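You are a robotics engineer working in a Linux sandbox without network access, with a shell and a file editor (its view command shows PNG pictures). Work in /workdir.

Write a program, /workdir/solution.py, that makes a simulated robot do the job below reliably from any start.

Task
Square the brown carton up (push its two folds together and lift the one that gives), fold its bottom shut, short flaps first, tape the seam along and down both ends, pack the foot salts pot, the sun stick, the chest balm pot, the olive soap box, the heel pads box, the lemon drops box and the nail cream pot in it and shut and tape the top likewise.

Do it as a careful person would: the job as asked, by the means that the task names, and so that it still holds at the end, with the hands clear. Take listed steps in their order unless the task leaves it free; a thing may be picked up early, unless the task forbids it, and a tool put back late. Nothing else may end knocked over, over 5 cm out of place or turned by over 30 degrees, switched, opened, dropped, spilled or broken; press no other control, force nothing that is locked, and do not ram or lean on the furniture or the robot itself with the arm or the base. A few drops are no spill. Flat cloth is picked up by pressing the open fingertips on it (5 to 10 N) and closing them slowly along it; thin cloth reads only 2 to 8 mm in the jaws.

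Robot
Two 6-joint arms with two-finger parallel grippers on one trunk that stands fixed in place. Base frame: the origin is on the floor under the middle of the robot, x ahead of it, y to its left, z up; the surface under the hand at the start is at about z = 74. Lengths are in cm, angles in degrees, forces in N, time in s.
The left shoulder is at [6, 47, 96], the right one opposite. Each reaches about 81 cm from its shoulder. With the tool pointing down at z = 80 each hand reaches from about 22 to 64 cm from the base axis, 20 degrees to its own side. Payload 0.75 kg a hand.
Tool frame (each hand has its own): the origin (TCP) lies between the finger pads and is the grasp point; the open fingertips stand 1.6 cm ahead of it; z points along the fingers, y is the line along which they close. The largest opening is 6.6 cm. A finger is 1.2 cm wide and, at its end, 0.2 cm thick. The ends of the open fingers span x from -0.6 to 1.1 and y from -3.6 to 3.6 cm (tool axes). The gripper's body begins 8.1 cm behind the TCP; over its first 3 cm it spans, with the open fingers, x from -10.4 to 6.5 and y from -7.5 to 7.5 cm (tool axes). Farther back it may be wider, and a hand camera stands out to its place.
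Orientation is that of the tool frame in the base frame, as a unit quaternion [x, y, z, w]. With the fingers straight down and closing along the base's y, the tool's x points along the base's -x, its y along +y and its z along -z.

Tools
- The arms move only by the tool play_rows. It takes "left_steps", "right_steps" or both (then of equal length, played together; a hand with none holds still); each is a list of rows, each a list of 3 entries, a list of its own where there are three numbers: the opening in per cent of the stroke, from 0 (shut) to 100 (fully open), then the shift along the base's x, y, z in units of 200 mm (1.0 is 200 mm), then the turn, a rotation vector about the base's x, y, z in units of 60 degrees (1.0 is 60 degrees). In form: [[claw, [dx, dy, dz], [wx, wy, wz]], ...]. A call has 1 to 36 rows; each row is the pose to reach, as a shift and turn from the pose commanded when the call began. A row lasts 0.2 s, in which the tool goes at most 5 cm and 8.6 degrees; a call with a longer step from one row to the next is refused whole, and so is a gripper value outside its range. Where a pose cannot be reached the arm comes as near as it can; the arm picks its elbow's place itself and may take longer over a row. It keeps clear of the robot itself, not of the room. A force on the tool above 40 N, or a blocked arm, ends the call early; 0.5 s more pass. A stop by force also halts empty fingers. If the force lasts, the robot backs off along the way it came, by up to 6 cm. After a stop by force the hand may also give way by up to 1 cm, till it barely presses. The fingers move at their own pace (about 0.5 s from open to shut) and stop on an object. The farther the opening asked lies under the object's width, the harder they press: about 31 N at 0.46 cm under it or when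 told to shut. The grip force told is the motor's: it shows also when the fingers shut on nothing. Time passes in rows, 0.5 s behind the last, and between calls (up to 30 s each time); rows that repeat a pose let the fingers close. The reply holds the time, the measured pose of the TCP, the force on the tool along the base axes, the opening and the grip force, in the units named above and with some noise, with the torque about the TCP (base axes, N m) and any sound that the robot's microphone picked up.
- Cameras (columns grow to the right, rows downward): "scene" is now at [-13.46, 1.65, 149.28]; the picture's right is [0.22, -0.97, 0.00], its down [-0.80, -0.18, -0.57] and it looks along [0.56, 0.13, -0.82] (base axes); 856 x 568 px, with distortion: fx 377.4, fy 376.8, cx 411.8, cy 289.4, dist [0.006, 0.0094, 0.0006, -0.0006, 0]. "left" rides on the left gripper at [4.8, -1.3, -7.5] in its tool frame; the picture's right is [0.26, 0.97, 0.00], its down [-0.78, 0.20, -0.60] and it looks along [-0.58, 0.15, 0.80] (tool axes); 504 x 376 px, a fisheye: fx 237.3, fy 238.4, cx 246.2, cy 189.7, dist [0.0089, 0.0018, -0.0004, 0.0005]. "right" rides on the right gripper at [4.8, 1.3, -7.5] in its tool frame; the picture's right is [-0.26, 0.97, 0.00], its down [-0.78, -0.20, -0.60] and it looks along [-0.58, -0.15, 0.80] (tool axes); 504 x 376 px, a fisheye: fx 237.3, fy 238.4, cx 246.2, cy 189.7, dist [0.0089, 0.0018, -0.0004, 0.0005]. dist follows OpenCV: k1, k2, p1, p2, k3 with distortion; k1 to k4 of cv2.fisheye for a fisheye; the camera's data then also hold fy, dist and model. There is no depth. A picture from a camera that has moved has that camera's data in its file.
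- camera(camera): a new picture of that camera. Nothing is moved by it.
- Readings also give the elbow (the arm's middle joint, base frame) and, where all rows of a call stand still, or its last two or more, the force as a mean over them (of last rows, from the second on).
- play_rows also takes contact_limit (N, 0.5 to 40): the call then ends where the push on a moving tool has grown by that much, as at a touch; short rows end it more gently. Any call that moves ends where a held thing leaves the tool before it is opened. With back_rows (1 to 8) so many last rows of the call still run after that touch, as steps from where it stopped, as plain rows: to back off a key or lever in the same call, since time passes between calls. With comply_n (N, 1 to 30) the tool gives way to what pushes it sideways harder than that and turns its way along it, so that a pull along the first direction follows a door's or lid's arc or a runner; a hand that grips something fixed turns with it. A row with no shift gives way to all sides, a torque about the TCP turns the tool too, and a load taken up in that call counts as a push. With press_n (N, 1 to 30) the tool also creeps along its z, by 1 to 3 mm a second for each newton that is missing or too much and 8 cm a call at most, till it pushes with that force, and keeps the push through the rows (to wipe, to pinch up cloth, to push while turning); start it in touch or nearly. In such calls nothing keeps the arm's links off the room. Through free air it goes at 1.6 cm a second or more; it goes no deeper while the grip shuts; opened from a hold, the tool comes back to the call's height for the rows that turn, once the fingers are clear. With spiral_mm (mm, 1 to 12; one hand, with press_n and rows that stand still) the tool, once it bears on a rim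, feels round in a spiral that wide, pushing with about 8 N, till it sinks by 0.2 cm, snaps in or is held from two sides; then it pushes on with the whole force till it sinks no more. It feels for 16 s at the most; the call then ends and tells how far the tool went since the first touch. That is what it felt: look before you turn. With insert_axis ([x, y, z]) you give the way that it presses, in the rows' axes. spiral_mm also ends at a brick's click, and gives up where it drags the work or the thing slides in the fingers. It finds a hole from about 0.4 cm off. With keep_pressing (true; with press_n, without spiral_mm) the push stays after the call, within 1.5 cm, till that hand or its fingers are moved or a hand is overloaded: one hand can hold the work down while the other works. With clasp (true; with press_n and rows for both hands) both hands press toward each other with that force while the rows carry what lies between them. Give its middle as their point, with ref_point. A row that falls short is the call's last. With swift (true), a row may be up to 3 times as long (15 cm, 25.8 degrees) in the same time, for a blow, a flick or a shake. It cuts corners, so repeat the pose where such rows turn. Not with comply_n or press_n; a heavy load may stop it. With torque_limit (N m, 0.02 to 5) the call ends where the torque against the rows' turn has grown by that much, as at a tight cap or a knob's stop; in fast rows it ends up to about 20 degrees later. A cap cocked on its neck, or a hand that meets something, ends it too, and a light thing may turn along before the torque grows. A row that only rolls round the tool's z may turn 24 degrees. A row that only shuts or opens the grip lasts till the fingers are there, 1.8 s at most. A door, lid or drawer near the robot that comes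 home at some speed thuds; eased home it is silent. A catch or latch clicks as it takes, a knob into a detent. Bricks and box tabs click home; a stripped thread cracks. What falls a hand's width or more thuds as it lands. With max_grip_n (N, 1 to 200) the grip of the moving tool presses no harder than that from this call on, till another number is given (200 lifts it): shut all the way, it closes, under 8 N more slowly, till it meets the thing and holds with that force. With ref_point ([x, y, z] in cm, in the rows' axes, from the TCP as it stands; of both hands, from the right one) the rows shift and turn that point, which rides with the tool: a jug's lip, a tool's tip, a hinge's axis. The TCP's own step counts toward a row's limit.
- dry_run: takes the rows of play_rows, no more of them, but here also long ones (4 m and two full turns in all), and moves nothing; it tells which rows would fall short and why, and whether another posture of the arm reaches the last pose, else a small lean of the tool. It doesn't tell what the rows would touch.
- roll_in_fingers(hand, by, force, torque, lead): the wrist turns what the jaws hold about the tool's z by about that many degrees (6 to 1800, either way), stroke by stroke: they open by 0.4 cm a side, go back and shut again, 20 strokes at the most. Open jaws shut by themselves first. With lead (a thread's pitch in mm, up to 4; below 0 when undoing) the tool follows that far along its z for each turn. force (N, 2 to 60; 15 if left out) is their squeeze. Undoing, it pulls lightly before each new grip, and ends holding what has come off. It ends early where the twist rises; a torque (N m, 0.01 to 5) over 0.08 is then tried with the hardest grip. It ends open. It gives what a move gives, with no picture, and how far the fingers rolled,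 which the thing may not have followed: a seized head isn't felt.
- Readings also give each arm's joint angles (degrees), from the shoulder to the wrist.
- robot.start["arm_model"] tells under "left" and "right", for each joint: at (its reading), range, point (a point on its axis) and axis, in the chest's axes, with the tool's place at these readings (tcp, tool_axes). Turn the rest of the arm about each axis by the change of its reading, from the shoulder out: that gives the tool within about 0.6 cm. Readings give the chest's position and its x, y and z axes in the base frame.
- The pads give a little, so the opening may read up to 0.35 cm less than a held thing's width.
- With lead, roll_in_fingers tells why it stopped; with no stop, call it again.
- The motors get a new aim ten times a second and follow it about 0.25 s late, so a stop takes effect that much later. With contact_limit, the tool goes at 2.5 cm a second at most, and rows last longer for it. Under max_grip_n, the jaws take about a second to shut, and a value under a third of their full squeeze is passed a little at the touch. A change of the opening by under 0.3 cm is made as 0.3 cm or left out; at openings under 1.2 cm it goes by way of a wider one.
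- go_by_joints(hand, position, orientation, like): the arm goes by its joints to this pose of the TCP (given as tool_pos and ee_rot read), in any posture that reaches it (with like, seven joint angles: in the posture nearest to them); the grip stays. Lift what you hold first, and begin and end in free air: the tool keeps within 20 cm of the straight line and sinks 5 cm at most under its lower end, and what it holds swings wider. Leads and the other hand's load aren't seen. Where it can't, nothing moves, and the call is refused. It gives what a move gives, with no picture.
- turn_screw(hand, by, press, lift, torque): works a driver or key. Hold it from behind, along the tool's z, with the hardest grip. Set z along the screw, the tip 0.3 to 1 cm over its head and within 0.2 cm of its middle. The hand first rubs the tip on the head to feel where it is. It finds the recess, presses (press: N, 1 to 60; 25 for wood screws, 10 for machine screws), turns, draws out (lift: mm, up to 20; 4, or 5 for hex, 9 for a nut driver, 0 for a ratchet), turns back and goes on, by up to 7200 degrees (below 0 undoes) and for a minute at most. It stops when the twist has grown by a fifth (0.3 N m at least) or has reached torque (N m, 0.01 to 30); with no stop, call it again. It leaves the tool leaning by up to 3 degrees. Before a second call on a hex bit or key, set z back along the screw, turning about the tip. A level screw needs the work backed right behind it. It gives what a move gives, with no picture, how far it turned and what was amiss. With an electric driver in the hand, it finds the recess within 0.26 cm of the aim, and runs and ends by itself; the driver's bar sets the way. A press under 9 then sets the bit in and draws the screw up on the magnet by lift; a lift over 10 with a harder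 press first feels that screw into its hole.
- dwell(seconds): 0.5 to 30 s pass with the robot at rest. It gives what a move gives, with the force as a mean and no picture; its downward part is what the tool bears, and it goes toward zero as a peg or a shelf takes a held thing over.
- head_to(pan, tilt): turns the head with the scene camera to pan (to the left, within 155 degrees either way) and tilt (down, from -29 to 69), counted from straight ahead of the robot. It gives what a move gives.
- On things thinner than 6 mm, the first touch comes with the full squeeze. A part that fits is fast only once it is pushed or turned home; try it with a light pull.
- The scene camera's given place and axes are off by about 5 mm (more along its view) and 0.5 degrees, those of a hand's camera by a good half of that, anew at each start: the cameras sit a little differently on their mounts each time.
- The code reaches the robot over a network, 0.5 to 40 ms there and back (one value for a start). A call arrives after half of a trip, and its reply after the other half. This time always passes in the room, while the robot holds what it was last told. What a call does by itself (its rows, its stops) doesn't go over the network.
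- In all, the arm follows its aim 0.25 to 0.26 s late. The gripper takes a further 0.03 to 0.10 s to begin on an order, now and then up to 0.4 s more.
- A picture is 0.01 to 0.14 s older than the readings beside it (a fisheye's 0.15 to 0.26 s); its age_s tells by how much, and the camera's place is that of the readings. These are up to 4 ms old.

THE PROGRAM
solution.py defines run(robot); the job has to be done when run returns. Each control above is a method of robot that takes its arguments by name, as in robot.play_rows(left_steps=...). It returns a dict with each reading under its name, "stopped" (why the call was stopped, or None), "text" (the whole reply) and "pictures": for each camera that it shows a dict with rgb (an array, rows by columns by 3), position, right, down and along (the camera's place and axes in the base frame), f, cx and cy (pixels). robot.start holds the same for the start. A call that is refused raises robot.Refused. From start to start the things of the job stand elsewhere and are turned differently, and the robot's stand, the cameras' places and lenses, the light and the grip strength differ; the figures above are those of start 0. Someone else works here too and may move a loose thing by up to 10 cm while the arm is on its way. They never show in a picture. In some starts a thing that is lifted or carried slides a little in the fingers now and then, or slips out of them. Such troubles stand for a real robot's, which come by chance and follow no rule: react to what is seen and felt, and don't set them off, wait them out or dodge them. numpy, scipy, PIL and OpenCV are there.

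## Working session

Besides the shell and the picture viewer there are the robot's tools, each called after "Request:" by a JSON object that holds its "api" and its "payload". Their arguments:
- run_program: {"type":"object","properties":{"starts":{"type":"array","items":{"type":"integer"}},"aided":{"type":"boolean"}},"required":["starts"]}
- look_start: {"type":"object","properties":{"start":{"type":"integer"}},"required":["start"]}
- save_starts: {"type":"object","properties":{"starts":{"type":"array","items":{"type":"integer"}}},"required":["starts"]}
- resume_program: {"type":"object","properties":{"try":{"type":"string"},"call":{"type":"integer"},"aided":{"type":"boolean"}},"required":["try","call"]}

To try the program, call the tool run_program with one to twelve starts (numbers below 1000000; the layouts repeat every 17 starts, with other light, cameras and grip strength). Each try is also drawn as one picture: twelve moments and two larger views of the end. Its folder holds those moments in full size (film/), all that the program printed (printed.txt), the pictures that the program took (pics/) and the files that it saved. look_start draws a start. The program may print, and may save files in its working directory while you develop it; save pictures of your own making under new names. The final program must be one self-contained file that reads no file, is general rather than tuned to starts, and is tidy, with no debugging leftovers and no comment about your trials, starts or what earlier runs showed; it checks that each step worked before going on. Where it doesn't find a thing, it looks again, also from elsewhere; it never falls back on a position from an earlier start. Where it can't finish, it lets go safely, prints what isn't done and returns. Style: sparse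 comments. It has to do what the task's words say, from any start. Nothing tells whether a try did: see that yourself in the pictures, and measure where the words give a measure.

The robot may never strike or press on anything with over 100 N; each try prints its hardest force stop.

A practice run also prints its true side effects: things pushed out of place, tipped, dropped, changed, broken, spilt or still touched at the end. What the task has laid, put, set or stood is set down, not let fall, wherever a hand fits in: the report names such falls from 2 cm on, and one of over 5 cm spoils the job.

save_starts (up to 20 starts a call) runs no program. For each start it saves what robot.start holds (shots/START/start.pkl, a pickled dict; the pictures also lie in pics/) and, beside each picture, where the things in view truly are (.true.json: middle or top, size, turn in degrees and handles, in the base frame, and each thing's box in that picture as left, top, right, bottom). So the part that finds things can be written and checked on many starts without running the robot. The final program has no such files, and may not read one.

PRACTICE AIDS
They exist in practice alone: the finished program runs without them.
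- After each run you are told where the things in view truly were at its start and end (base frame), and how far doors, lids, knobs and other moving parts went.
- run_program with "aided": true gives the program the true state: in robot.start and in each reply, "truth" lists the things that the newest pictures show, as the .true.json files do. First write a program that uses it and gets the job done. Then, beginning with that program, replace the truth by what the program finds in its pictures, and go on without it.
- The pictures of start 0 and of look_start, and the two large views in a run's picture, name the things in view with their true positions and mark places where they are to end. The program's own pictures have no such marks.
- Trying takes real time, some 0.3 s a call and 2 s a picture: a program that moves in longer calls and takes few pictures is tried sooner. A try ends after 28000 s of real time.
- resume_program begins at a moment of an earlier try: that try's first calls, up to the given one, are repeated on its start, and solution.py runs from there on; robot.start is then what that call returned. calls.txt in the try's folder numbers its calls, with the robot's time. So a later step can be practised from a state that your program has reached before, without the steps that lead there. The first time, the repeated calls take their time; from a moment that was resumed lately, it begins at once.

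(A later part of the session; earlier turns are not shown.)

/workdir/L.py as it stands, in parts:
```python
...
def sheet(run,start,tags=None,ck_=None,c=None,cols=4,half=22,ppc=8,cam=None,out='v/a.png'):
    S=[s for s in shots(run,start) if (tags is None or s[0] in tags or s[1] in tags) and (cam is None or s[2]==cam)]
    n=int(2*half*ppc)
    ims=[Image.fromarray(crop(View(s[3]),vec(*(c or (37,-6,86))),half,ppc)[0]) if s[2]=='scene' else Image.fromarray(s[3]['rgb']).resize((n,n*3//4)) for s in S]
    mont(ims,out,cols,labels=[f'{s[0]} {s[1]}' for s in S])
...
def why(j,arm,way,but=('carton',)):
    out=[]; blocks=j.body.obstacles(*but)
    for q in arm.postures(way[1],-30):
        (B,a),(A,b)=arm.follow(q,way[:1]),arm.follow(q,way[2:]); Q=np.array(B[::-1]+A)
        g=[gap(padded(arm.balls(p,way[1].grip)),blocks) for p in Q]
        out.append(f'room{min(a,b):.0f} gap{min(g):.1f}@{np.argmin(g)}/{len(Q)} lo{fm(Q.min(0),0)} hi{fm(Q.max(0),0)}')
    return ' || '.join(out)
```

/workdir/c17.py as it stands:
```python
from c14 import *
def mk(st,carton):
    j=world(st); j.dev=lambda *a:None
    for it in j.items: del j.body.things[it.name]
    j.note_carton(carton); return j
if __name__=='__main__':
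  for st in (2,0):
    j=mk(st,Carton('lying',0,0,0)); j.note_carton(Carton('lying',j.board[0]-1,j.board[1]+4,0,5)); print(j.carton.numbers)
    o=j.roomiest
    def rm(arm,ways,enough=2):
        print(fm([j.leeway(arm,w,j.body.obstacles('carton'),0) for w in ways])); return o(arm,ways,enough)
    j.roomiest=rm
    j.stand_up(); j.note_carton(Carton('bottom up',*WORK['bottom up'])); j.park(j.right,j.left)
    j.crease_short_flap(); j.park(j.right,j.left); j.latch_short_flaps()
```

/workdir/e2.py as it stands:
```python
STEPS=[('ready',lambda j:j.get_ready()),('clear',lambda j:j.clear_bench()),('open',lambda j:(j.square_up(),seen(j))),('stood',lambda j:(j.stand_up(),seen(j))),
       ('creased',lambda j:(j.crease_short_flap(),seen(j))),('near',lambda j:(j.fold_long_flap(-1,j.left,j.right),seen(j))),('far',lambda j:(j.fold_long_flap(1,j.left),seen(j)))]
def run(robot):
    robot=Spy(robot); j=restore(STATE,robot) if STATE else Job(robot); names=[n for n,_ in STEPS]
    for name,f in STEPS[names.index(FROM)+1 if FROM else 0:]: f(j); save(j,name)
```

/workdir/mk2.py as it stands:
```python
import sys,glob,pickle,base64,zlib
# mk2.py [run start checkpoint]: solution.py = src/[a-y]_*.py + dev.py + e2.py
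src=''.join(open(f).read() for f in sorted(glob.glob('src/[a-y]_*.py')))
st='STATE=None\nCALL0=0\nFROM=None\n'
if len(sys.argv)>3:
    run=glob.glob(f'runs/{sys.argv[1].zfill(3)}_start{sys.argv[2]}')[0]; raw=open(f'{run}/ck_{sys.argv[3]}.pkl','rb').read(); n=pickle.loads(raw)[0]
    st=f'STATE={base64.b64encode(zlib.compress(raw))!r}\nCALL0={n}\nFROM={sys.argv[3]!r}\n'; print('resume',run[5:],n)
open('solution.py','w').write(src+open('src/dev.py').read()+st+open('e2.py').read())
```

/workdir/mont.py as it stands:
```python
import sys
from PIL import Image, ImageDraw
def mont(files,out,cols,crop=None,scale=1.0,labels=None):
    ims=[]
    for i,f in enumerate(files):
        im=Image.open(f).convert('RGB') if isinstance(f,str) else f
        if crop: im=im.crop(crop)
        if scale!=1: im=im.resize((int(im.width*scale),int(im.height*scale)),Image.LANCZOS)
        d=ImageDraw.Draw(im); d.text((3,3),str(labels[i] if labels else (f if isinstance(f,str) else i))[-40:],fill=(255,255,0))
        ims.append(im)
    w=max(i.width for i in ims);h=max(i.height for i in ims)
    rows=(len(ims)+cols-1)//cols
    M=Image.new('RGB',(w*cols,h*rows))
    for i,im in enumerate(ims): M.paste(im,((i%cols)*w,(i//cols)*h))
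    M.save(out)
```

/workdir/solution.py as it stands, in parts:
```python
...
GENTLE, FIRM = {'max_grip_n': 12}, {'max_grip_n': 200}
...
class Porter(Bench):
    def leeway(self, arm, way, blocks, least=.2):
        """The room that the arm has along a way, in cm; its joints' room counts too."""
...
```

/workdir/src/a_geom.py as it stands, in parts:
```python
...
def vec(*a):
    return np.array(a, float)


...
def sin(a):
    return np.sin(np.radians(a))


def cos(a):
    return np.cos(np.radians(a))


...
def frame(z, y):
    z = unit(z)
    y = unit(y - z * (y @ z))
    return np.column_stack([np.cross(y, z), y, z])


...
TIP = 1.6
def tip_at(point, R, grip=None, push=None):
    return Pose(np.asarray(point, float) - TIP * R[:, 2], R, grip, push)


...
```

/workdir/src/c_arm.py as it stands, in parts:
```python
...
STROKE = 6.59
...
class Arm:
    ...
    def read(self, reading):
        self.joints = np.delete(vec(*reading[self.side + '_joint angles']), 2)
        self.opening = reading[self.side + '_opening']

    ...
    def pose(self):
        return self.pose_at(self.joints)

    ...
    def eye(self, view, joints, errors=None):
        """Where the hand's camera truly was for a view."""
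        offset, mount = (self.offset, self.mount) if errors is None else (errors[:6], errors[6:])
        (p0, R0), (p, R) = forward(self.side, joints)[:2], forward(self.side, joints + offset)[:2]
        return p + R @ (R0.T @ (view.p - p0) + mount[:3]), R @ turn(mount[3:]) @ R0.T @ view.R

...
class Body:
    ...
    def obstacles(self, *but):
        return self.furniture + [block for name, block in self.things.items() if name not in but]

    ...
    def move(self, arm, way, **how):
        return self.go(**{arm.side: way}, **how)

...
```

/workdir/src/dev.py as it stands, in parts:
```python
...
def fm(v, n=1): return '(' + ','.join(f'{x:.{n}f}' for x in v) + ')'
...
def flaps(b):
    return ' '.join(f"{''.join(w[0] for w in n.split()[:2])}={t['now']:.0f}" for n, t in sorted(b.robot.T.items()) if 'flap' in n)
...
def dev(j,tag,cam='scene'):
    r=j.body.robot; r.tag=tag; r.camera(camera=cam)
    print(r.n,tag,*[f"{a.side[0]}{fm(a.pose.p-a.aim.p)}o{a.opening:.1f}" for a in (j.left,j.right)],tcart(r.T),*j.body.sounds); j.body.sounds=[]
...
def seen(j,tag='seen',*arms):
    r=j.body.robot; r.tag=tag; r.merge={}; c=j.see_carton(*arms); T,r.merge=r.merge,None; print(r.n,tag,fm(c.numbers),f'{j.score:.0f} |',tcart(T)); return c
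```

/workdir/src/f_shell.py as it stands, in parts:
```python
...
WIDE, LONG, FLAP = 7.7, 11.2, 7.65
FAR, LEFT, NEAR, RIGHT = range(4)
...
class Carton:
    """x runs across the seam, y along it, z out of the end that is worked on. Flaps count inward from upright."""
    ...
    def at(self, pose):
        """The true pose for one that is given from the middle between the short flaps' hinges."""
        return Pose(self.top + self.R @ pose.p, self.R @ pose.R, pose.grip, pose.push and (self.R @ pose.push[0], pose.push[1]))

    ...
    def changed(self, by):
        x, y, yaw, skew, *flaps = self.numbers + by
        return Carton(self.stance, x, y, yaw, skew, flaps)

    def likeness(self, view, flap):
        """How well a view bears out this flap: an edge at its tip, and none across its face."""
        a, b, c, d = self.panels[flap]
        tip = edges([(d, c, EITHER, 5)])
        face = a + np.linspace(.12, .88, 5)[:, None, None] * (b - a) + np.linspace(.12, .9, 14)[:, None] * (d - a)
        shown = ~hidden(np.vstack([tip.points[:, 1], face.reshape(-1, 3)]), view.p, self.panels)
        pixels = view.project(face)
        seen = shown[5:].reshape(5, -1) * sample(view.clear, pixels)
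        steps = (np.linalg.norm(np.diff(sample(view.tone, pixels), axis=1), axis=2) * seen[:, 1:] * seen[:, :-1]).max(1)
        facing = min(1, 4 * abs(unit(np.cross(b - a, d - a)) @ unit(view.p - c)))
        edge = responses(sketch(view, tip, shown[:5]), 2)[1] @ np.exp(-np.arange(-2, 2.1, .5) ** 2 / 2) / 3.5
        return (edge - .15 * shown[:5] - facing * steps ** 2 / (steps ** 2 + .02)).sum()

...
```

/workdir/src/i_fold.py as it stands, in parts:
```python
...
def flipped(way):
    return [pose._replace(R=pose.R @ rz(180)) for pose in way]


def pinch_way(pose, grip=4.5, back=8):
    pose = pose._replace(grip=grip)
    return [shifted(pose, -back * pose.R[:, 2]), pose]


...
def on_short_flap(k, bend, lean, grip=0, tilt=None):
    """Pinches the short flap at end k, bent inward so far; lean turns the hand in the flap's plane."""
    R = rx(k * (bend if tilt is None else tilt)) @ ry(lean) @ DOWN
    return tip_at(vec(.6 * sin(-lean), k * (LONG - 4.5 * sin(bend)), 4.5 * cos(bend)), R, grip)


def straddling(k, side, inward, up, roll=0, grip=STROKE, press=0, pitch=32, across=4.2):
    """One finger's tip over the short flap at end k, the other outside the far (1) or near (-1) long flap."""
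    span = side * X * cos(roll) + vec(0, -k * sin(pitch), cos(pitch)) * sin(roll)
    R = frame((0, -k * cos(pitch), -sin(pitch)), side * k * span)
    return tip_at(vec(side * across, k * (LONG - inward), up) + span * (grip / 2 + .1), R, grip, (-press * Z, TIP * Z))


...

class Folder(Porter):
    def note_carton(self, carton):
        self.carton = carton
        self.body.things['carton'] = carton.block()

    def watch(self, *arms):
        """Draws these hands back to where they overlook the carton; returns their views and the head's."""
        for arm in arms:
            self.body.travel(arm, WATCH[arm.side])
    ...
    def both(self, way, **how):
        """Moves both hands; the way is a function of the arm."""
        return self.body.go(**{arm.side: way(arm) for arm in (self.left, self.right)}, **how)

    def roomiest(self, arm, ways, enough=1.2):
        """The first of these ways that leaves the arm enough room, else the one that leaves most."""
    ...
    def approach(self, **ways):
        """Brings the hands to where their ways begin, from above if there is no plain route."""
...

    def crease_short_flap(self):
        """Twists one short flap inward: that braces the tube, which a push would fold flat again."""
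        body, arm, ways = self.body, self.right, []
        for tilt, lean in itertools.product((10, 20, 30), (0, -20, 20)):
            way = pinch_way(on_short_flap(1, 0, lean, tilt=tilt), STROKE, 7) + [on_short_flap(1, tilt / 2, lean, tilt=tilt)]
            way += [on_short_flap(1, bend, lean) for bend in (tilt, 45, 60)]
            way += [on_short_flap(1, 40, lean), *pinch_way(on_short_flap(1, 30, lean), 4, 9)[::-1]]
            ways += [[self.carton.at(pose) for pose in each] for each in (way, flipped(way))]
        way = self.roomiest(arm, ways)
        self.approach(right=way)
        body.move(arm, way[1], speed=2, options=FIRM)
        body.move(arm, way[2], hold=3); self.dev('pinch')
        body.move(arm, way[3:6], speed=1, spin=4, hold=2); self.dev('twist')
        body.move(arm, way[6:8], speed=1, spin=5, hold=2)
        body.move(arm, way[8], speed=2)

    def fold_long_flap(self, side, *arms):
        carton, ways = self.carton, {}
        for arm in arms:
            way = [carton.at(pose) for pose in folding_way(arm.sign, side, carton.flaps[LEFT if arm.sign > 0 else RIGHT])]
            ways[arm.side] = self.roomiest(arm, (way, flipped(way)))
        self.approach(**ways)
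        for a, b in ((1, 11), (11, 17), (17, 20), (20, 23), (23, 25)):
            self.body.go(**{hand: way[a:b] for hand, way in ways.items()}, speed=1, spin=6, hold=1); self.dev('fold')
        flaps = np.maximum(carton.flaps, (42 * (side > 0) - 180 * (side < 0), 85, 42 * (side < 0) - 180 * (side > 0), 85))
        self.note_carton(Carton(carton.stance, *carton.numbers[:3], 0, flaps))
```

View /workdir/v/a.png

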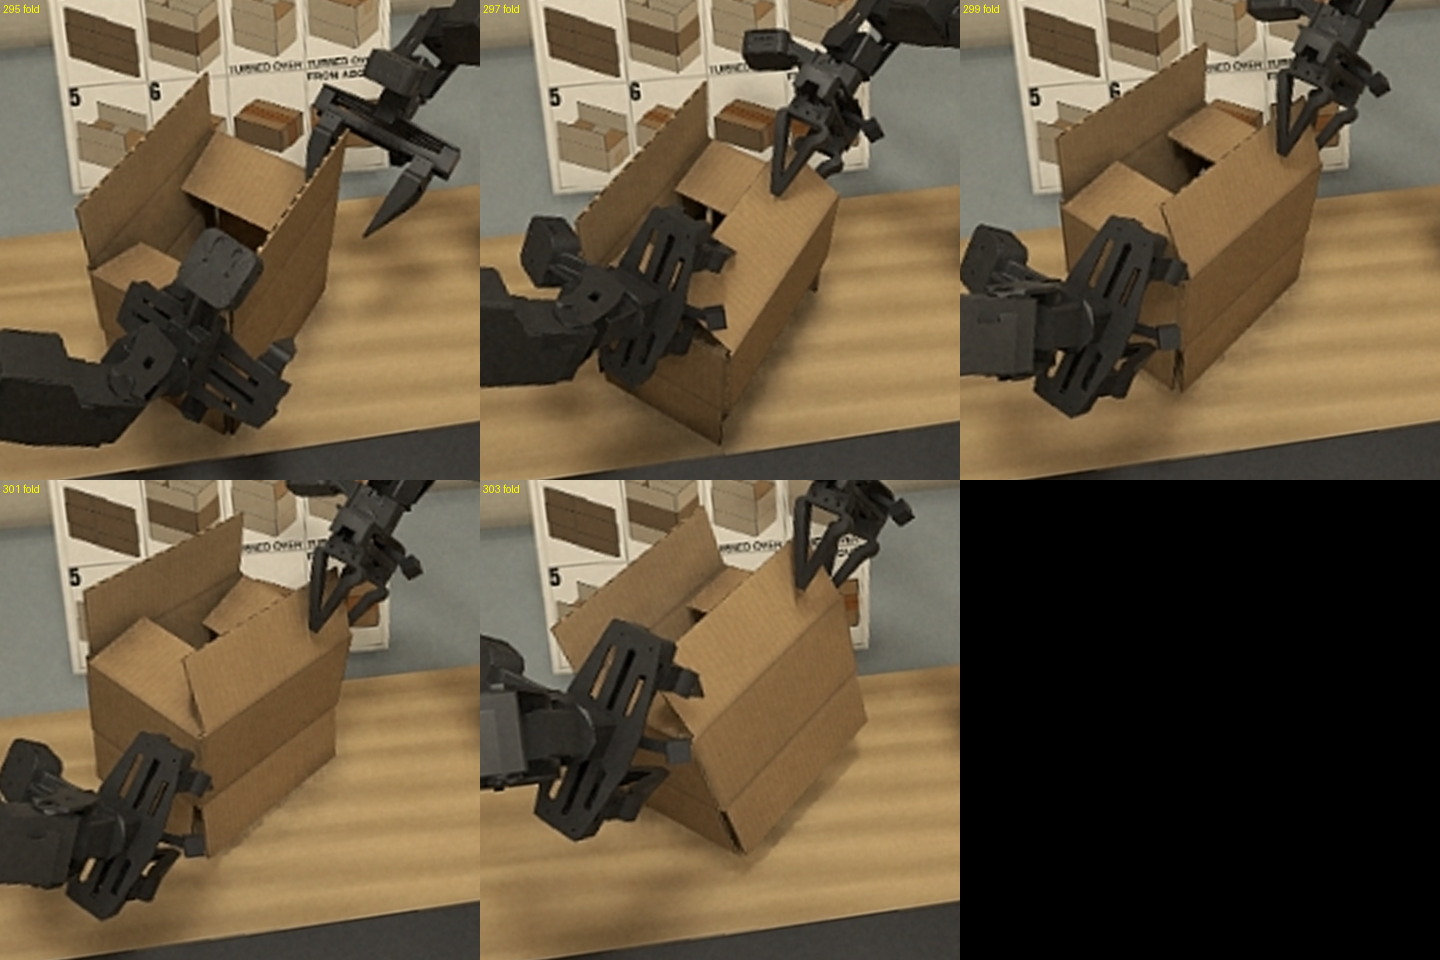

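```bash
cd /workdir && python - <<'E'
s=open('src/i_fold.py').read()
a=s.index('def straddling'); b=s.index('class Folder')
s=s[:a]+'''def straddling(k, inward, up, roll=0, grip=STROKE, press=0, pitch=32):
    """One finger's tip over the short flap at end k, the other outside the near long flap."""
    span = -X * cos(roll) + vec(0, -k * sin(pitch), cos(pitch)) * sin(roll)
    R = frame((0, -k * cos(pitch), -sin(pitch)), -k * span)
    return tip_at(vec(-4, k * (LONG - inward), up) + span * (grip / 2 + .1), R, grip, (-press * Z, TIP * Z))


def latching_way(k, rest):
    """One finger folds the short flap and bears on the carton; the other rolls the long flap over it."""
    def touch(bend, off=.6):
        radius = np.interp(bend, (30, 90), (6, 4.3))
        return radius * sin(bend) - off * cos(bend), radius * cos(bend) + off * sin(bend)

    steps = [(-3, 10), touch(rest, 2.2), *(touch(bend) for bend in np.linspace(rest, 110, 8))]
    steps += [(4.3 - 1.3 * t, -1.6 + 1.1 * t, 90 * t, min(STROKE, 9 - 4.6 * t), 6) for t in np.linspace(0, 1, 7)]
    steps += [(3, -.6, 75, STROKE, 6), (3, .2, 60), (-3, 4.5, 45), (-6, 11, 35)]
    return [straddling(k, *step) for step in steps]


def over_flap(side, x, y, z, press=0, slant=50, pitch=19):
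    """Shut fingers that come slantwise over the far (1) or near (-1) long flap."""
    d = -side * vec(sin(slant), cos(slant), 0)
    return tip_at((side * x, side * y, z), frame(d * cos(pitch) - Z * sin(pitch), np.cross(d, Z)), 0, (-press * Z, TIP * Z))


def shutting_steps(rest, end):
    def touch(bend, off=.3):
        return WIDE - 5.5 * sin(bend) + off * cos(bend), 2.2 * max(0, bend / 45 - 1), .4 + 5.5 * cos(bend) + (off + .45) * sin(bend)

    return [(14, 4, 12), touch(rest, 2.2), *(touch(bend) for bend in np.linspace(rest, end, 7))]


'''+s[b:]
a=s.index('    def fold_long_flap')
s=s[:a]+'''    def latch_short_flaps(self):
        carton, ways = self.carton, {}
        for arm, flap in ((self.left, LEFT), (self.right, RIGHT)):
            way = [carton.at(pose) for pose in latching_way(arm.sign, carton.flaps[flap])]
            ways[arm.side] = self.roomiest(arm, (way, flipped(way)))
        self.approach(**ways)
        for a, b in ((1, 11), (11, 17), (17, 19), (19, 21)):
            self.both(lambda arm: ways[arm.side][a:b], speed=1, spin=6, hold=1); self.dev('fold')
        self.note_carton(carton.with_flaps((carton.flaps[FAR], 83, 28, 83)))

    def shut_long_flaps(self):
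        """The hands push the long flaps in against each other; the left then holds both down."""
        carton = self.carton
        far = shutting_steps(carton.flaps[FAR], 65) + [(2.6, 2, 3.2), (-2.5, 2.5, 3), (-2.5, 2.5, 1.1), (-2.5, 2.5, 1.1, 9)]
        near = shutting_steps(carton.flaps[NEAR], 90) + [(2.8, 2.5, 1.1, 5)] * 4 + [(3.5, 3, 3), (12, 9, 10)]
        ways = {'left': [carton.at(over_flap(1, *step)) for step in far],
                'right': self.roomiest(self.right, [[carton.at(over_flap(-1, *step, slant=slant, pitch=pitch)) for step in near]
                                                    for slant in (50, 35) for pitch in (25, 35)])}
        self.approach(**ways)
        for a, b in ((1, 6), (6, 10), (10, 13)):
            self.both(lambda arm: ways[arm.side][a:b], speed=.9, hold=1); self.dev('shut')
        self.body.move(self.right, ways['right'][13:], speed=2)
        self.note_carton(carton.with_flaps((87, 90, 90, 90)))
'''
open('src/i_fold.py','w').write(s)
s=open('src/f_shell.py').read()
s=s.replace('''    def likeness(self''','''    def with_flaps(self, flaps):
        return Carton(self.stance, *self.numbers[:4], flaps)

    def likeness(self''')
open('src/f_shell.py','w').write(s)
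s=open('e2.py').read()
s=s.replace("('near',lambda j:(j.fold_long_flap(-1,j.left,j.right),seen(j))),('far',lambda j:(j.fold_long_flap(1,j.left),seen(j)))","('latched',lambda j:(j.latch_short_flaps(),seen(j))),('shut',lambda j:(j.shut_long_flaps(),seen(j,'seen',j.right)))")
open('e2.py','w').write(s)
E
cat > c18.py <<'E'
from fake import *
import c17
for stance in ('bottom up','upright'):
  for pl in ((36,-8,36),(36,-8,42),(38,-8,46),(41,-8,46),(40,-5,50),(40,-11,50),(37,-11,55),(43,-6,40)):
    c=Carton(stance,*pl,0,(0,83,28,83)); j=c17.mk(2,c); out=[]; B=j.body.obstacles("carton")
    for arm in (j.left,j.right):
        way=[c.at(p) for p in latching_way(arm.sign,0)]
        out.append('/'.join(f'{j.leeway(arm,w,B,0):.1f}' for w in (way,flipped(way))))
    far = shutting_steps(0, 65) + [(2.6, 2, 3.2), (-2.5, 2.5, 3), (-2.5, 2.5, 1.1), (-2.5, 2.5, 1.1, 9)]
    near = shutting_steps(28, 90) + [(2.8, 2.5, 1.1, 5)] * 4 + [(3.5, 3, 3), (12, 9, 10)]
    out.append(f'{j.leeway(j.left,[c.at(over_flap(1,*s)) for s in far],B,0):.1f}')
    out.append(fm([j.leeway(j.right,[c.at(over_flap(-1,*s,slant=a,pitch=p)) for s in near],B,0) for a in (50,35,20) for p in (25,35)]))
    print(stance,pl,*out,sep='  ')
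E
OMP_NUM_THREADS=1 python c18.py; python mk2.py 68 2 creased
```

```text
bottom up  (36, -8, 36)  4.7/3.6  3.3/3.3  5.0  (6.0,6.4,6.5,6.5,6.6,6.6)
bottom up  (36, -8, 42)  5.3/3.6  2.3/2.3  6.0  (6.4,6.5,6.6,6.6,6.3,6.7)
bottom up  (38, -8, 46)  5.5/3.6  1.1/1.1  6.1  (6.6,6.5,6.7,6.6,5.5,6.1)
bottom up  (41, -8, 46)  5.4/3.6  -1.0/-1.0  5.3  (6.7,6.6,6.8,6.7,5.2,5.7)
bottom up  (40, -5, 50)  5.5/3.6  -1.0/-1.0  6.6  (6.7,6.7,6.8,6.8,5.1,5.6)
bottom up  (40, -11, 50)  5.7/3.6  -1.0/-1.0  5.4  (6.6,6.5,6.1,6.7,4.1,4.7)
bottom up  (37, -11, 55)  5.3/3.6  -1.0/-1.0  6.1  (6.6,6.5,5.6,6.2,3.7,4.3)
bottom up  (43, -6, 40)  4.4/4.1  1.4/1.4  3.9  (6.6,6.6,6.7,6.7,6.0,6.5)
upright  (36, -8, 36)  -1.5/-3.9  4.6/3.2  3.2  (4.5,5.5,5.1,6.4,5.1,6.5)
upright  (36, -8, 42)  -1.7/-3.9  3.6/3.6  3.2  (5.1,6.1,5.1,6.6,5.1,6.6)
upright  (38, -8, 46)  -1.2/-3.9  2.5/2.5  3.2  (5.1,6.6,5.1,6.7,5.1,6.1)
upright  (41, -8, 46)  1.4/-3.9  1.7/1.7  3.2  (5.1,6.6,5.1,6.5,4.7,5.4)
upright  (40, -5, 50)  0.1/-3.9  1.0/1.0  3.2  (5.1,6.7,5.1,6.1,4.2,4.9)
upright  (40, -11, 50)  0.1/-3.9  0.7/0.7  3.2  (3.8,5.4,4.1,5.8,4.8,5.6)
upright  (37, -11, 55)  -1.7/-3.9  -1.0/-1.0  3.2  (3.9,5.4,4.4,6.2,4.8,5.7)
upright  (43, -6, 40)  3.8/-2.1  2.8/2.8  2.9  (5.1,6.6,5.1,6.3,4.7,5.2)
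resume 068_start2 286
```

Request:
{"api": "resume_program", "payload": {"try": "068_start2", "call": 286, "aided": true}}

```text
start 2: the program crashed; ended at 455 s after 29 calls; force stops 0; side effects: none; picture: runs/071_start2/film.png
truly, at the start (base frame, cm): foot salts pot middle [58.5, 2.2, 77.9], turned 83.0 degrees; brown carton inside top [33.0, 1.0, 82.7], turned -90.0 degrees; sun stick middle [53.9, -34.2, 78.8], turned -14.0 degrees; chest balm pot middle [51.5, 26.4, 77.0], turned 97.0 degrees; olive soap box middle [30.3, 26.1, 78.6], turned 143.0 degrees; heel pads box middle [57.8, -24.8, 77.2], turned -108.0 degrees; lemon drops box middle [27.2, -32.7, 77.9], turned -98.0 degrees; nail cream pot middle [37.4, 28.8, 77.4], turned -21.0 degrees; brown carton back wall middle [37.5, -14.0, 76.0], turned to 178.0 degrees (shut 90.0, open 0.0); brown carton back bottom flap middle [28.6, -14.0, 76.0], turned to 0.0 degrees (shut 90.0, open 0.0); packing board middle [37.5, -6.5, 74.4], turned -90.0 degrees; brown carton back top flap middle [46.4, -14.0, 76.0], turned to 0.0 degrees (shut 90.0, open 0.0); brown carton front bottom flap middle [28.6, 1.0, 75.1], turned to 0.0 degrees (shut 90.0, open 0.0); brown carton left wall middle [37.5, 4.5, 75.7], turned to 2.0 degrees (shut 90.0, open 0.0); brown carton left bottom flap middle [29.0, 4.5, 75.7], turned to 0.0 degrees (shut 90.0, open 0.0); brown carton front top flap middle [46.4, 1.0, 75.1], turned to 0.0 degrees (shut 90.0, open 0.0)
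truly, at the end (base frame, cm): brown carton middle [32.0, -5.1, 87.5], turned 6.0 degrees; foot salts pot middle [53.8, 32.3, 78.6], turned 47.0 degrees; brown carton inside top [31.2, 2.6, 92.0], turned 6.0 degrees; sun stick middle [50.2, -57.7, 77.9], turned -104.0 degrees; chest balm pot middle [32.7, 35.4, 77.0], turned -173.0 degrees; olive soap box middle [49.6, 45.2, 77.7], turned 180.0 degrees; heel pads box middle [26.6, -58.0, 77.5], turned 93.0 degrees; lemon drops box middle [42.8, -57.8, 77.0], turned -180.0 degrees; nail cream pot middle [42.6, 35.4, 77.4], turned 159.0 degrees; brown carton back bottom flap middle [30.4, 10.3, 96.4], turned to -0.4 degrees (shut 90.0, open 0.0); brown carton right bottom flap middle [42.0, 3.7, 96.0], turned to 4.9 degrees (shut 90.0, open 0.0); brown carton back wall middle [30.4, 10.2, 87.5], turned to 90.0 degrees (shut 90.0, open 0.0); brown carton left bottom flap middle [23.8, 1.8, 93.0], turned to 78.2 degrees (shut 90.0, open 0.0); brown carton right wall middle [42.3, 3.8, 87.5], turned to 90.0 degrees (shut 90.0, open 0.0); brown carton front bottom flap middle [32.0, -5.0, 96.4], turned to 1.3 degrees (shut 90.0, open 0.0); red tape gun middle [38.9, -45.4, 77.8], turned 0.0 degrees
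truly, parts that move: brown carton back wall turns from 90 (shut) to 0 (open) degrees: 178 at the start, 86.1 to 178 on the way, 90 at the end; brown carton back bottom flap turns from 90 (shut) to 0 (open) degrees: 0 at the start, -0.4 to 0 on the way, -0.4 at the end; brown carton back top flap turns from 90 (shut) to 0 (open) degrees: 0 at the start, 0 to 1.2 on the way, 1.2 at the end; brown carton front bottom flap turns from 90 (shut) to 0 (open) degrees: 0 at the start, -1.2 to 2.2 on the way, 1.3 at the end; brown carton left wall turns from 90 (shut) to 0 (open) degrees: 2 at the start, 2 to 93.9 on the way, 90 at the end; brown carton left bottom flap turns from 90 (shut) to 0 (open) degrees: 0 at the start, 0 to 142.5 on the way, 78.2 at the end; brown carton front top flap turns from 90 (shut) to 0 (open) degrees: 0 at the start, 0 to 1.1 on the way, 0.3 at the end; brown carton right bottom flap turns from 90 (shut) to 0 (open) degrees: -0 at the start, -0 to 5.2 on the way, 4.9 at the end
296 fold l(-1.0,-0.3,-0.0)o6.6 r(0.3,-1.1,-2.1)o6.6 a=92 fb=-1 lb=112 rb=5 C[29.3, -11.0, 87.5] y-40.0 t90
STOP 297 stopped in row 13 (left hand): the arm was blocked; the commanded pose is now th
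298 fold l(0.0,0.0,0.0)o5.3 r(0.0,0.0,0.0)o5.2 a=94 bb=-0 fb=2 lb=142 C[34.7, -4.6, 89.3] y5.0 t97
STOP 299 stopped in row 6 (left hand): the arm was blocked (hand on something outside); t
300 fold l(0.0,0.0,0.0)o6.6 r(0.0,0.0,0.0)o6.6 a=93 bb=-0 fb=1 lb=130 C[36.0, -2.6, 90.6] y20.0 t103
302 fold l(-0.3,-0.3,0.8)o6.6 r(0.2,-0.2,0.5)o6.6 a=90 bb=-0 fb=1 lb=78 rb=5 C[32.0, -5.1, 87.5] y6.0 t90
Traceback (most recent call last):
  File "solution.py", line 1689, in run
    for name,f in STEPS[names.index(FROM)+1 if FROM else 0:]: f(j); save(j,name)
                                                              ~^^^
  File "solution.py", line 1686, in <lambda>
    ('creased',lambda j:(j.crease_short_flap(),seen(j))),('latched',lambda j:(j.latch_short_flaps(),seen(j))),('shut',lambda j:(j.shut_long_flaps(),seen(j,'seen',j.right)))]
                                                                                                    ~~~~^^^
  File "solution.py", line 1681, in seen
    r=j.body.robot; r.tag=tag; r.merge={}; c=j.see_carton(*arms); T,r.merge=r.merge,None; print(r.n,tag,fm(c.numbers),f'{j.score:.0f} |',tcart(T)); return c
                                             ~~~~~~~~~~~~^^^^^^^
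  File "solution.py", line 1478, in see_carton
    raise Failed('the carton is not to be made out')
<run_path>.Failed: the carton is not to be made out
```

```bash
cd /workdir && python -c "
from L import *
sheet(71,2,[296,298,300,302],cols=4,half=24,ppc=8,c=(36,-6,89))
"; tail -n 22 runs/071_start2/calls.txt | cut -c1-220; echo; sed -n '286,297p' runs/070_start2/calls.txt | cut -c1-200
```

```text
294 428.8 s play_rows
295 434.4 s play_rows
296 434.4 s camera
297 437.6 s play_rows
298 437.6 s camera
299 439.3 s play_rows
300 439.4 s camera
301 443.3 s play_rows
302 443.4 s camera
303 445.4 s play_rows
304 446.5 s go_by_joints
305 449.1 s play_rows
306 449.8 s play_rows
307 452.0 s play_rows
308 452.7 s go_by_joints
309 453.5 s play_rows
310 453.5 s camera
311 453.6 s camera
312 453.7 s camera
313 454.7 s camera
314 454.8 s camera
315 454.9 s camera

286 416.1 s camera
287 420.5 s play_rows
288 421.6 s go_by_joints
289 423.2 s play_rows
290 423.9 s play_rows
291 426.3 s play_rows
292 427.1 s play_rows
293 427.8 s play_rows
294 433.4 s play_rows
295 433.4 s camera
296 437.8 s play_rows
297 437.8 s camera
```

View /workdir/v/a.png

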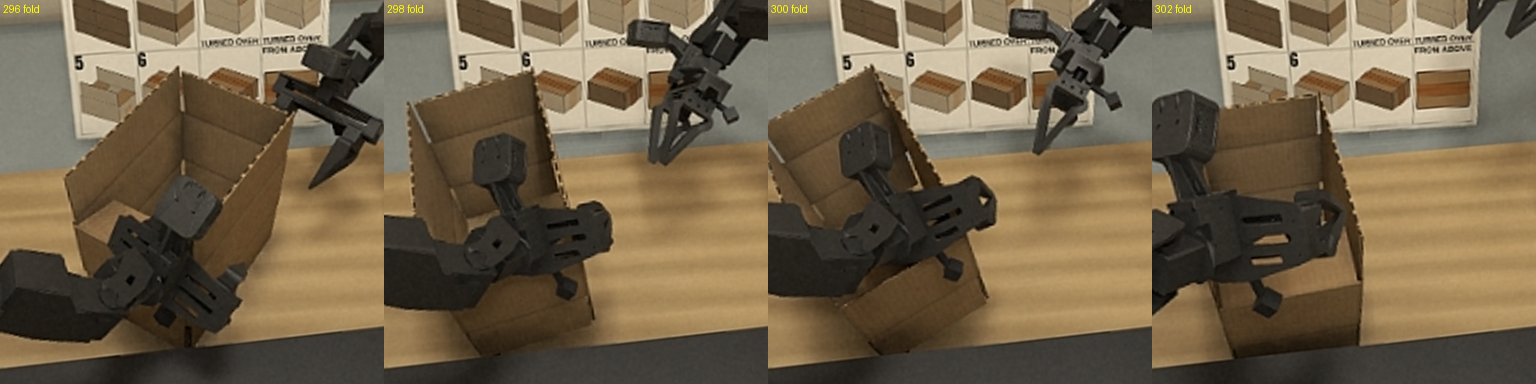

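```bash
cd /workdir && python - <<'E'
s=open('src/i_fold.py').read()
s=s.replace('''        radius = np.interp(bend, (30, 90), (6, 4.3))
        return radius * sin(bend) - off * cos(bend), radius * cos(bend) + off * sin(bend)

    steps = [(-3, 10), touch(rest, 2.2), *(touch(bend) for bend in np.linspace(rest, 110, 8))]
''','''        return 5.6 * sin(bend) - off * cos(bend), 5.6 * cos(bend) + off * sin(bend)

    steps = [(-3, 10), touch(rest, 2.2), *(touch(bend) for bend in np.linspace(rest, 105, 8))]
''')
a=s.index('    def crease_short_flap'); b=s.index('    def shut_long_flaps')
s=s[:a]+'''    def crease_short_flap(self, k):
        """Twists a short flap inward: that braces the tube, which a push would fold flat again."""
        body, arm, ways = self.body, self.right if k > 0 else self.left, []
        for tilt, lean in itertools.product((10, 20, 30), (0, -20, 20)):
            way = pinch_way(on_short_flap(k, 0, lean, tilt=tilt), STROKE, 7) + [on_short_flap(k, tilt / 2, lean, tilt=tilt)]
            way += [on_short_flap(k, bend, lean) for bend in (tilt, 45, 60)]
            way += [on_short_flap(k, 40, lean), *pinch_way(on_short_flap(k, 30, lean), 4, 9)[::-1]]
            ways += [[self.carton.at(pose) for pose in each] for each in (way, flipped(way))]
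        way = self.roomiest(arm, ways)
        self.approach(**{arm.side: way})
        body.move(arm, way[1], speed=2, options=FIRM)
        body.move(arm, way[2], hold=3); self.dev('pinch')
        body.move(arm, way[3:6], speed=1, spin=4, hold=2); self.dev('twist')
        body.move(arm, way[6:8], speed=1, spin=5, hold=2)
        body.move(arm, way[8], speed=2)
        self.note_carton(self.carton.changed(24 * np.eye(8)[4 + (LEFT if k > 0 else RIGHT)]))

    def borne(self, *arms):
        """Whether these hands, which press down, have met something at the height that was meant."""
        return all(abs(arm.pose.p[2] - arm.aim.p[2] - .4) < 1.4 for arm in arms)

    def latch_short_flaps(self):
        carton, ways = self.carton, {}
        for arm, flap in ((self.left, LEFT), (self.right, RIGHT)):
            way = [carton.at(pose) for pose in latching_way(arm.sign, carton.flaps[flap])]
            ways[arm.side] = self.roomiest(arm, (way, flipped(way)))
        self.approach(**ways)
        if self.both(lambda arm: ways[arm.side][1:11], speed=1, hold=1) and (self.dev('arc') or self.borne(self.left, self.right)):
            self.both(lambda arm: ways[arm.side][11:17], speed=1, spin=6, hold=1); self.dev('roll')
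            self.both(lambda arm: ways[arm.side][17:], speed=1, spin=6); self.dev('out')
            self.note_carton(carton.with_flaps((carton.flaps[FAR], 83, 28, 83)))
        else:
            self.both(lambda arm: ways[arm.side][0], speed=1.5)

'''+s[b:]
open('src/i_fold.py','w').write(s)
s=open('e2.py').read()
s=s.replace("('creased',lambda j:(j.crease_short_flap(),seen(j)))","('creased',lambda j:(j.crease_short_flap(1),seen(j))),('creased2',lambda j:(j.crease_short_flap(-1),seen(j)))")
open('e2.py','w').write(s)
E
python mk2.py 68 2 creased
```

```text
resume 068_start2 286
```

Request:
{"api": "resume_program", "payload": {"try": "068_start2", "call": 286, "aided": true}}

```text
start 2: the program crashed; ended at 416 s after 0 calls; force stops 0; side effects: none; picture: runs/072_start2/film.png
truly, at the start (base frame, cm): foot salts pot middle [58.5, 2.2, 77.9], turned 83.0 degrees; brown carton inside top [33.0, 1.0, 82.7], turned -90.0 degrees; sun stick middle [53.9, -34.2, 78.8], turned -14.0 degrees; chest balm pot middle [51.5, 26.4, 77.0], turned 97.0 degrees; olive soap box middle [30.3, 26.1, 78.6], turned 143.0 degrees; heel pads box middle [57.8, -24.8, 77.2], turned -108.0 degrees; lemon drops box middle [27.2, -32.7, 77.9], turned -98.0 degrees; nail cream pot middle [37.4, 28.8, 77.4], turned -21.0 degrees; brown carton back wall middle [37.5, -14.0, 76.0], turned to 178.0 degrees (shut 90.0, open 0.0); brown carton back bottom flap middle [28.6, -14.0, 76.0], turned to 0.0 degrees (shut 90.0, open 0.0); packing board middle [37.5, -6.5, 74.4], turned -90.0 degrees; brown carton back top flap middle [46.4, -14.0, 76.0], turned to 0.0 degrees (shut 90.0, open 0.0); brown carton front bottom flap middle [28.6, 1.0, 75.1], turned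 to 0.0 degrees (shut 90.0, open 0.0); brown carton left wall middle [37.5, 4.5, 75.7], turned to 2.0 degrees (shut 90.0, open 0.0); brown carton left bottom flap middle [29.0, 4.5, 75.7], turned to 0.0 degrees (shut 90.0, open 0.0); brown carton front top flap middle [46.4, 1.0, 75.1], turned to 0.0 degrees (shut 90.0, open 0.0)
truly, at the end (base frame, cm): brown carton middle [31.8, -12.6, 87.5], turned -44.0 degrees; foot salts pot middle [53.8, 32.3, 78.6], turned 47.0 degrees; brown carton inside top [37.2, -7.1, 92.0], turned -44.0 degrees; sun stick middle [50.2, -57.7, 77.9], turned -104.0 degrees; chest balm pot middle [32.7, 35.4, 77.0], turned -173.0 degrees; olive soap box middle [49.6, 45.2, 77.7], turned 180.0 degrees; heel pads box middle [26.6, -58.0, 77.5], turned 93.0 degrees; lemon drops box middle [42.8, -57.8, 77.0], turned -180.0 degrees; nail cream pot middle [42.6, 35.3, 77.4], turned 159.0 degrees; brown carton right bottom flap middle [45.5, -15.3, 96.0], turned to -0.0 degrees (shut 90.0, open 0.0); brown carton left bottom flap middle [30.6, -0.8, 95.7], turned to 24.2 degrees (shut 90.0, open 0.0); brown carton back bottom flap middle [43.2, -2.3, 96.4], turned to -0.4 degrees (shut 90.0, open 0.0); brown carton front bottom flap middle [31.7, -12.7, 96.4], turned to -1.2 degrees (shut 90.0, open 0.0); brown carton left wall middle [29.5, 0.4, 87.5], turned to 86.2 degrees (shut 90.0, open 0.0); brown carton right wall middle [45.5, -15.3, 87.5], turned to 86.2 degrees (shut 90.0, open 0.0); red tape gun middle [38.9, -45.4, 77.8], turned 0.0 degrees
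truly, parts that move: brown carton back wall turns from 90 (shut) to 0 (open) degrees: 178 at the start, 178 to 178 on the way, 178 at the end; brown carton back bottom flap turns from 90 (shut) to 0 (open) degrees: 0 at the start, -0.4 to 0 on the way, -0.4 at the end; brown carton back top flap turns from 90 (shut) to 0 (open) degrees: 0 at the start, 0 to 0 on the way, 0 at the end; brown carton front bottom flap turns from 90 (shut) to 0 (open) degrees: 0 at the start, -1.2 to 0 on the way, -1.2 at the end; brown carton left wall turns from 90 (shut) to 0 (open) degrees: 2 at the start, 2 to 86.2 on the way, 86.2 at the end; brown carton left bottom flap turns from 90 (shut) to 0 (open) degrees: 0 at the start, 0 to 24.2 on the way, 24.2 at the end; brown carton front top flap turns from 90 (shut) to 0 (open) degrees: 0 at the start, 0 to 0 on the way, 0 at the end; brown carton right bottom flap turns from 90 (shut) to 0 (open) degrees: -0 at the start, -0 to -0 on the way, -0 at the end
Traceback (most recent call last):
  File "solution.py", line 1696, in run
    for name,f in STEPS[names.index(FROM)+1 if FROM else 0:]: f(j); save(j,name)
                                                              ~^^^
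  File "solution.py", line 1693, in <lambda>
    ('creased',lambda j:(j.crease_short_flap(1),seen(j))),('creased2',lambda j:(j.crease_short_flap(-1),seen(j))),('latched',lambda j:(j.latch_short_flaps(),seen(j))),('shut',lambda j:(j.shut_long_flaps(),seen(j,'seen',j.right)))]
                                                                                ~~~~~~~~~~~~~~~~~~~^^^^
  File "solution.py", line 1574, in crease_short_flap
    way = self.roomiest(arm, ways)
  File "solution.py", line 1489, in roomiest
    raise Failed(f'the {arm.side} arm has no room at the carton')
<run_path>.Failed: the left arm has no room at the carton
```

```bash
cd /workdir && cat > c18.py <<'E'
from fake import *
import c17
def ways(c,k,tilt,lean):
    way = pinch_way(on_short_flap(k, 0, lean, tilt=tilt), STROKE, 7) + [on_short_flap(k, tilt / 2, lean, tilt=tilt)]
    way += [on_short_flap(k, bend, lean) for bend in (tilt, 45, 60)]
    way += [on_short_flap(k, 40, lean), *pinch_way(on_short_flap(k, 30, lean), 4, 9)[::-1]]
    return [[c.at(pose) for pose in each] for each in (way, flipped(way))]
for pl in ((37,-7,46),(36,-8,42),(36,-5,38),(34,-4,45)):
    c=Carton('bottom up',*pl,0,(0,24,0,0)); j=c17.mk(2,c); B=j.body.obstacles("carton")
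    print(pl)
    for tilt in (10,20,30):
        print(tilt,*[fm([j.leeway(j.left,w,B,0) for w in ways(c,-1,tilt,lean)]) for lean in (-35,-20,0,20,35)])
    print(why(j,j.left,ways(c,-1,20,0)[0]))
E
OMP_NUM_THREADS=1 python c18.py
```

```text
(37, -7, 46)
10 (-1.0,-1.0) (-1.0,-1.0) (-1.0,-1.0) (-1.0,-1.0) (-1.0,-1.0)
20 (-1.0,-1.0) (-1.0,-1.0) (-1.0,-1.0) (-1.0,-1.0) (-1.0,-1.0)
30 (-1.0,-1.0) (-1.0,-1.0) (-1.0,-1.0) (-1.0,-1.0) (-1.0,-1.0)

(36, -8, 42)
10 (-1.0,-1.0) (-1.0,-1.0) (-1.0,-1.0) (-1.0,-1.0) (-1.0,-1.0)
20 (-1.0,-1.0) (-1.0,-1.0) (-1.0,-1.0) (-1.0,-1.0) (-1.0,-1.0)
30 (-1.0,-1.0) (-1.0,-1.0) (-1.0,-1.0) (-1.0,-1.0) (-1.0,-1.0)

(36, -5, 38)
10 (-1.0,-1.0) (-1.0,-1.0) (-1.0,-1.0) (-1.0,-1.0) (-1.0,-1.0)
20 (-1.0,-1.0) (-1.0,-1.0) (-1.0,-1.0) (-1.0,-1.0) (-1.0,-1.0)
30 (-1.0,-1.0) (-1.0,-1.0) (-1.0,-1.0) (-1.0,-1.0) (-1.0,-1.0)

(34, -4, 45)
10 (-1.0,-1.0) (-1.0,-1.0) (-1.0,-1.0) (-1.0,-1.0) (-1.0,-1.0)
20 (-1.0,-1.0) (-1.0,-1.0) (-1.0,-1.0) (-1.0,-1.0) (-1.0,-1.0)
30 (-1.0,-1.0) (-1.0,-1.0) (-1.0,-1.0) (-1.0,-1.0) (-1.0,-1.0)
```

```bash
cd /workdir && sed -i 's/j.left/j.right/g' c18.py && OMP_NUM_THREADS=1 python c18.py
```

```text
(37, -7, 46)
10 (5.1,0.8) (5.9,0.8) (3.3,-1.0) (-1.0,-1.0) (-1.0,-1.0)
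20 (5.6,3.7) (6.2,2.9) (3.3,-1.0) (-1.0,-1.0) (-1.0,-1.0)
30 (5.8,5.8) (6.1,4.9) (3.3,-1.0) (-1.0,-1.0) (-1.0,-1.0)
room20 gap15.8@12/21 lo(48,31,44,-56,88,1) hi(65,42,66,-20,106,24) || room-4 gap15.8@12/21 lo(48,31,44,124,-106,-179) hi(65,42,66,160,-88,-156)
(36, -8, 42)
10 (5.2,1.6) (5.9,1.1) (3.3,-1.0) (-1.0,-1.0) (-1.0,-1.0)
20 (5.9,4.4) (6.2,3.1) (3.3,-1.0) (-1.0,-1.0) (-1.0,-1.0)
30 (6.0,6.0) (6.2,4.5) (3.3,0.8) (-1.0,-1.0) (-1.0,-1.0)
room20 gap15.3@12/21 lo(48,27,49,-54,87,6) hi(65,41,69,-20,106,28) || room-1 gap15.3@12/21 lo(48,27,49,126,-106,-174) hi(65,41,69,160,-87,-152)
(36, -5, 38)
10 (5.7,2.7) (5.9,1.5) (1.4,-1.0) (-1.0,-1.0) (-1.0,-1.0)
20 (6.2,5.0) (5.9,3.4) (1.4,0.8) (-1.0,-1.0) (-1.0,-1.0)
30 (6.3,5.7) (5.9,3.4) (1.4,0.9) (-1.0,-1.0) (-1.0,-1.0)
room8 gap15.4@20/21 lo(50,31,27,-53,92,10) hi(66,49,61,-19,118,25) || room-13 gap15.4@20/21 lo(50,31,27,127,-118,-170) hi(66,49,61,161,-92,-155)
(34, -4, 45)
10 (5.4,1.9) (6.0,1.2) (2.3,-1.0) (-1.0,-1.0) (-1.0,-1.0)
20 (6.0,4.5) (6.3,3.2) (2.3,-1.0) (-1.0,-1.0) (-1.0,-1.0)
30 (6.1,6.1) (6.2,4.1) (2.3,0.6) (-1.0,-1.0) (-1.0,-1.0)
room14 gap13.8@12/21 lo(53,31,34,-54,90,6) hi(69,46,61,-20,112,24) || room-7 gap13.8@12/21 lo(53,31,34,126,-112,-174) hi(69,46,61,160,-90,-156)
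```

```bash
cd /workdir && sed -i 's/body, arm, ways = self.body, self.right if k > 0 else self.left, \[\]/body, arm, ways = self.body, self.right, []/; s/self.approach(\*\*{arm.side: way})\n        body.move(arm, way\[1\], speed=2/XX/' src/i_fold.py && python mk2.py 68 2 creased
```

```text
resume 068_start2 286
```

Request:
{"api": "resume_program", "payload": {"try": "068_start2", "call": 286, "aided": true}}

```text
start 2: the program ran to its end; ended at 507 s after 55 calls; force stops 0; side effects: pk carton back bottom is still touched; picture: runs/073_start2/film.png
truly, at the start (base frame, cm): foot salts pot middle [58.5, 2.2, 77.9], turned 83.0 degrees; brown carton inside top [33.0, 1.0, 82.7], turned -90.0 degrees; sun stick middle [53.9, -34.2, 78.8], turned -14.0 degrees; chest balm pot middle [51.5, 26.4, 77.0], turned 97.0 degrees; olive soap box middle [30.3, 26.1, 78.6], turned 143.0 degrees; heel pads box middle [57.8, -24.8, 77.2], turned -108.0 degrees; lemon drops box middle [27.2, -32.7, 77.9], turned -98.0 degrees; nail cream pot middle [37.4, 28.8, 77.4], turned -21.0 degrees; brown carton back wall middle [37.5, -14.0, 76.0], turned to 178.0 degrees (shut 90.0, open 0.0); brown carton back bottom flap middle [28.6, -14.0, 76.0], turned to 0.0 degrees (shut 90.0, open 0.0); packing board middle [37.5, -6.5, 74.4], turned -90.0 degrees; brown carton back top flap middle [46.4, -14.0, 76.0], turned to 0.0 degrees (shut 90.0, open 0.0); brown carton front bottom flap middle [28.6, 1.0, 75.1], turned to 0.0 degrees (shut 90.0, open 0.0); brown carton left wall middle [37.5, 4.5, 75.7], turned to 2.0 degrees (shut 90.0, open 0.0); brown carton left bottom flap middle [29.0, 4.5, 75.7], turned to 0.0 degrees (shut 90.0, open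 0.0); brown carton front top flap middle [46.4, 1.0, 75.1], turned to 0.0 degrees (shut 90.0, open 0.0)
truly, at the end (base frame, cm): brown carton middle [34.5, -15.7, 87.5], turned -37.0 degrees; foot salts pot middle [53.8, 32.3, 78.6], turned 47.0 degrees; brown carton inside top [39.1, -9.6, 92.0], turned -37.0 degrees; sun stick middle [50.2, -57.7, 77.9], turned -104.0 degrees; chest balm pot middle [32.7, 35.4, 77.0], turned -173.0 degrees; olive soap box middle [49.6, 45.2, 77.7], turned 180.0 degrees; heel pads box middle [26.6, -58.0, 77.5], turned 93.0 degrees; lemon drops box middle [42.8, -57.8, 77.0], turned -180.0 degrees; nail cream pot middle [42.6, 35.4, 77.4], turned 159.0 degrees; brown carton back bottom flap middle [44.1, -3.9, 96.5], turned to 1.8 degrees (shut 90.0, open 0.0); brown carton back wall middle [44.1, -3.8, 87.6], turned to 92.3 degrees (shut 90.0, open 0.0); brown carton left bottom flap middle [33.3, -5.5, 92.4], turned to 88.0 degrees (shut 90.0, open 0.0); brown carton right bottom flap middle [45.3, -14.1, 92.9], turned to 80.4 degrees (shut 90.0, open 0.0); brown carton front bottom flap middle [35.6, -14.2, 96.0], turned to 29.2 degrees (shut 90.0, open 0.0); brown carton left wall middle [30.4, -3.0, 87.6], turned to 87.7 degrees (shut 90.0, open 0.0); brown carton right wall middle [48.3, -16.4, 87.6], turned to 87.7 degrees (shut 90.0, open 0.0)
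truly, parts that move: brown carton back wall turns from 90 (shut) to 0 (open) degrees: 178 at the start, 92.3 to 178 on the way, 92.3 at the end; brown carton back bottom flap turns from 90 (shut) to 0 (open) degrees: 0 at the start, -1.4 to 4.3 on the way, 1.8 at the end; brown carton back top flap turns from 90 (shut) to 0 (open) degrees: 0 at the start, -0.6 to 5.9 on the way, -0.6 at the end; brown carton front bottom flap turns from 90 (shut) to 0 (open) degrees: 0 at the start, -1.4 to 66.1 on the way, 29.2 at the end; brown carton left wall turns from 90 (shut) to 0 (open) degrees: 2 at the start, 2 to 87.7 on the way, 87.7 at the end; brown carton left bottom flap turns from 90 (shut) to 0 (open) degrees: 0 at the start, 0 to 112 on the way, 88 at the end; brown carton front top flap turns from 90 (shut) to 0 (open) degrees: 0 at the start, -3.9 to 5 on the way, 5 at the end; brown carton right bottom flap turns from 90 (shut) to 0 (open) degrees: -0 at the start, -0 to 110.8 on the way, 80.4 at the end
293 pinch l(-0.1,-0.0,-0.7)o6.6 r(0.2,-0.4,-0.1)o0.2 a=88 bb=-0 fb=-1 lb=24 rb=9 C[32.1, -13.3, 87.6] y-43.0 t90
295 twist l(-0.1,-0.0,-0.7)o6.6 r(0.1,-0.0,1.1)o0.3 a=88 bb=-0 fb=-1 lb=24 rb=52 C[31.8, -12.8, 87.9] y-43.0 t90
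302 seen (36.8,-7.5,47.1,3.6,-0.5,23.3,0.0,26.6) 115 | a=86 bb=-0 fb=-1 lb=24 rb=25 C[31.6, -12.9, 87.5] y-43.0 t90
311 arc l(1.0,0.1,0.5)o6.6 r(-0.7,1.0,0.1)o6.6 a=87 fb=-1 ft=-4 lb=112 rb=111 C[32.2, -13.0, 87.5] y-41.0 t90
313 roll l(0.5,0.2,0.0)o4.2 r(-1.6,1.9,-0.3)o4.2 a=88 bb=-1 fb=66 lb=99 rb=98 C[30.6, -14.3, 87.4] y-42.0 t90
315 out l(0.1,-0.1,-0.1)o6.6 r(-0.1,-0.1,0.1)o6.6 a=88 bb=-1 fb=30 lb=88 rb=80 C[31.5, -15.1, 87.5] y-38.0 t90
324 seen (36.2,-9.2,51.8,2.7,-1.8,88.1,32.3,82.2) 111 | a=88 bb=-1 fb=30 lb=88 rb=80 C[31.5, -15.1, 87.5] y-38.0 t90
331 shut l(4.1,2.7,0.6)o0.0 r(-0.3,0.5,1.6)o0.0 a=87 bb=2 fb=34 lb=88 rb=81 C[32.8, -13.6, 87.5] y-42.0 t90
STOP 332 stopped in row 8 (left hand): the arm was blocked; the commanded pose is now the
333 shut l(0.0,0.0,0.0)o0.0 r(0.0,0.0,0.0)o0.0 a=87 bb=0 bt=6 fb=38 lb=88 rb=82 C[33.3, -13.1, 87.5] y-43.0 t90
STOP 334 stopped in row 13 (left hand): the arm was blocked; the commanded pose is now th
335 shut l(0.0,0.0,0.0)o0.0 r(0.0,0.0,0.0)o0.0 a=88 bb=4 fb=47 ft=5 lb=88 rb=85 C[32.9, -14.0, 87.5] y-43.0 t90
341 seen (38.9,-9.7,53.5,2.5,1.5,87.2,30.3,81.5) 85 | a=88 bb=2 fb=29 lb=88 rb=80 C[34.5, -15.7, 87.5] y-37.0 t90
```

```bash
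cd /workdir && python -c "
from L import *
sheet(73,2,[313,331,333,335],cols=4,half=26,ppc=8,c=(38,-4,91))
"
```

```text
(no output)
```

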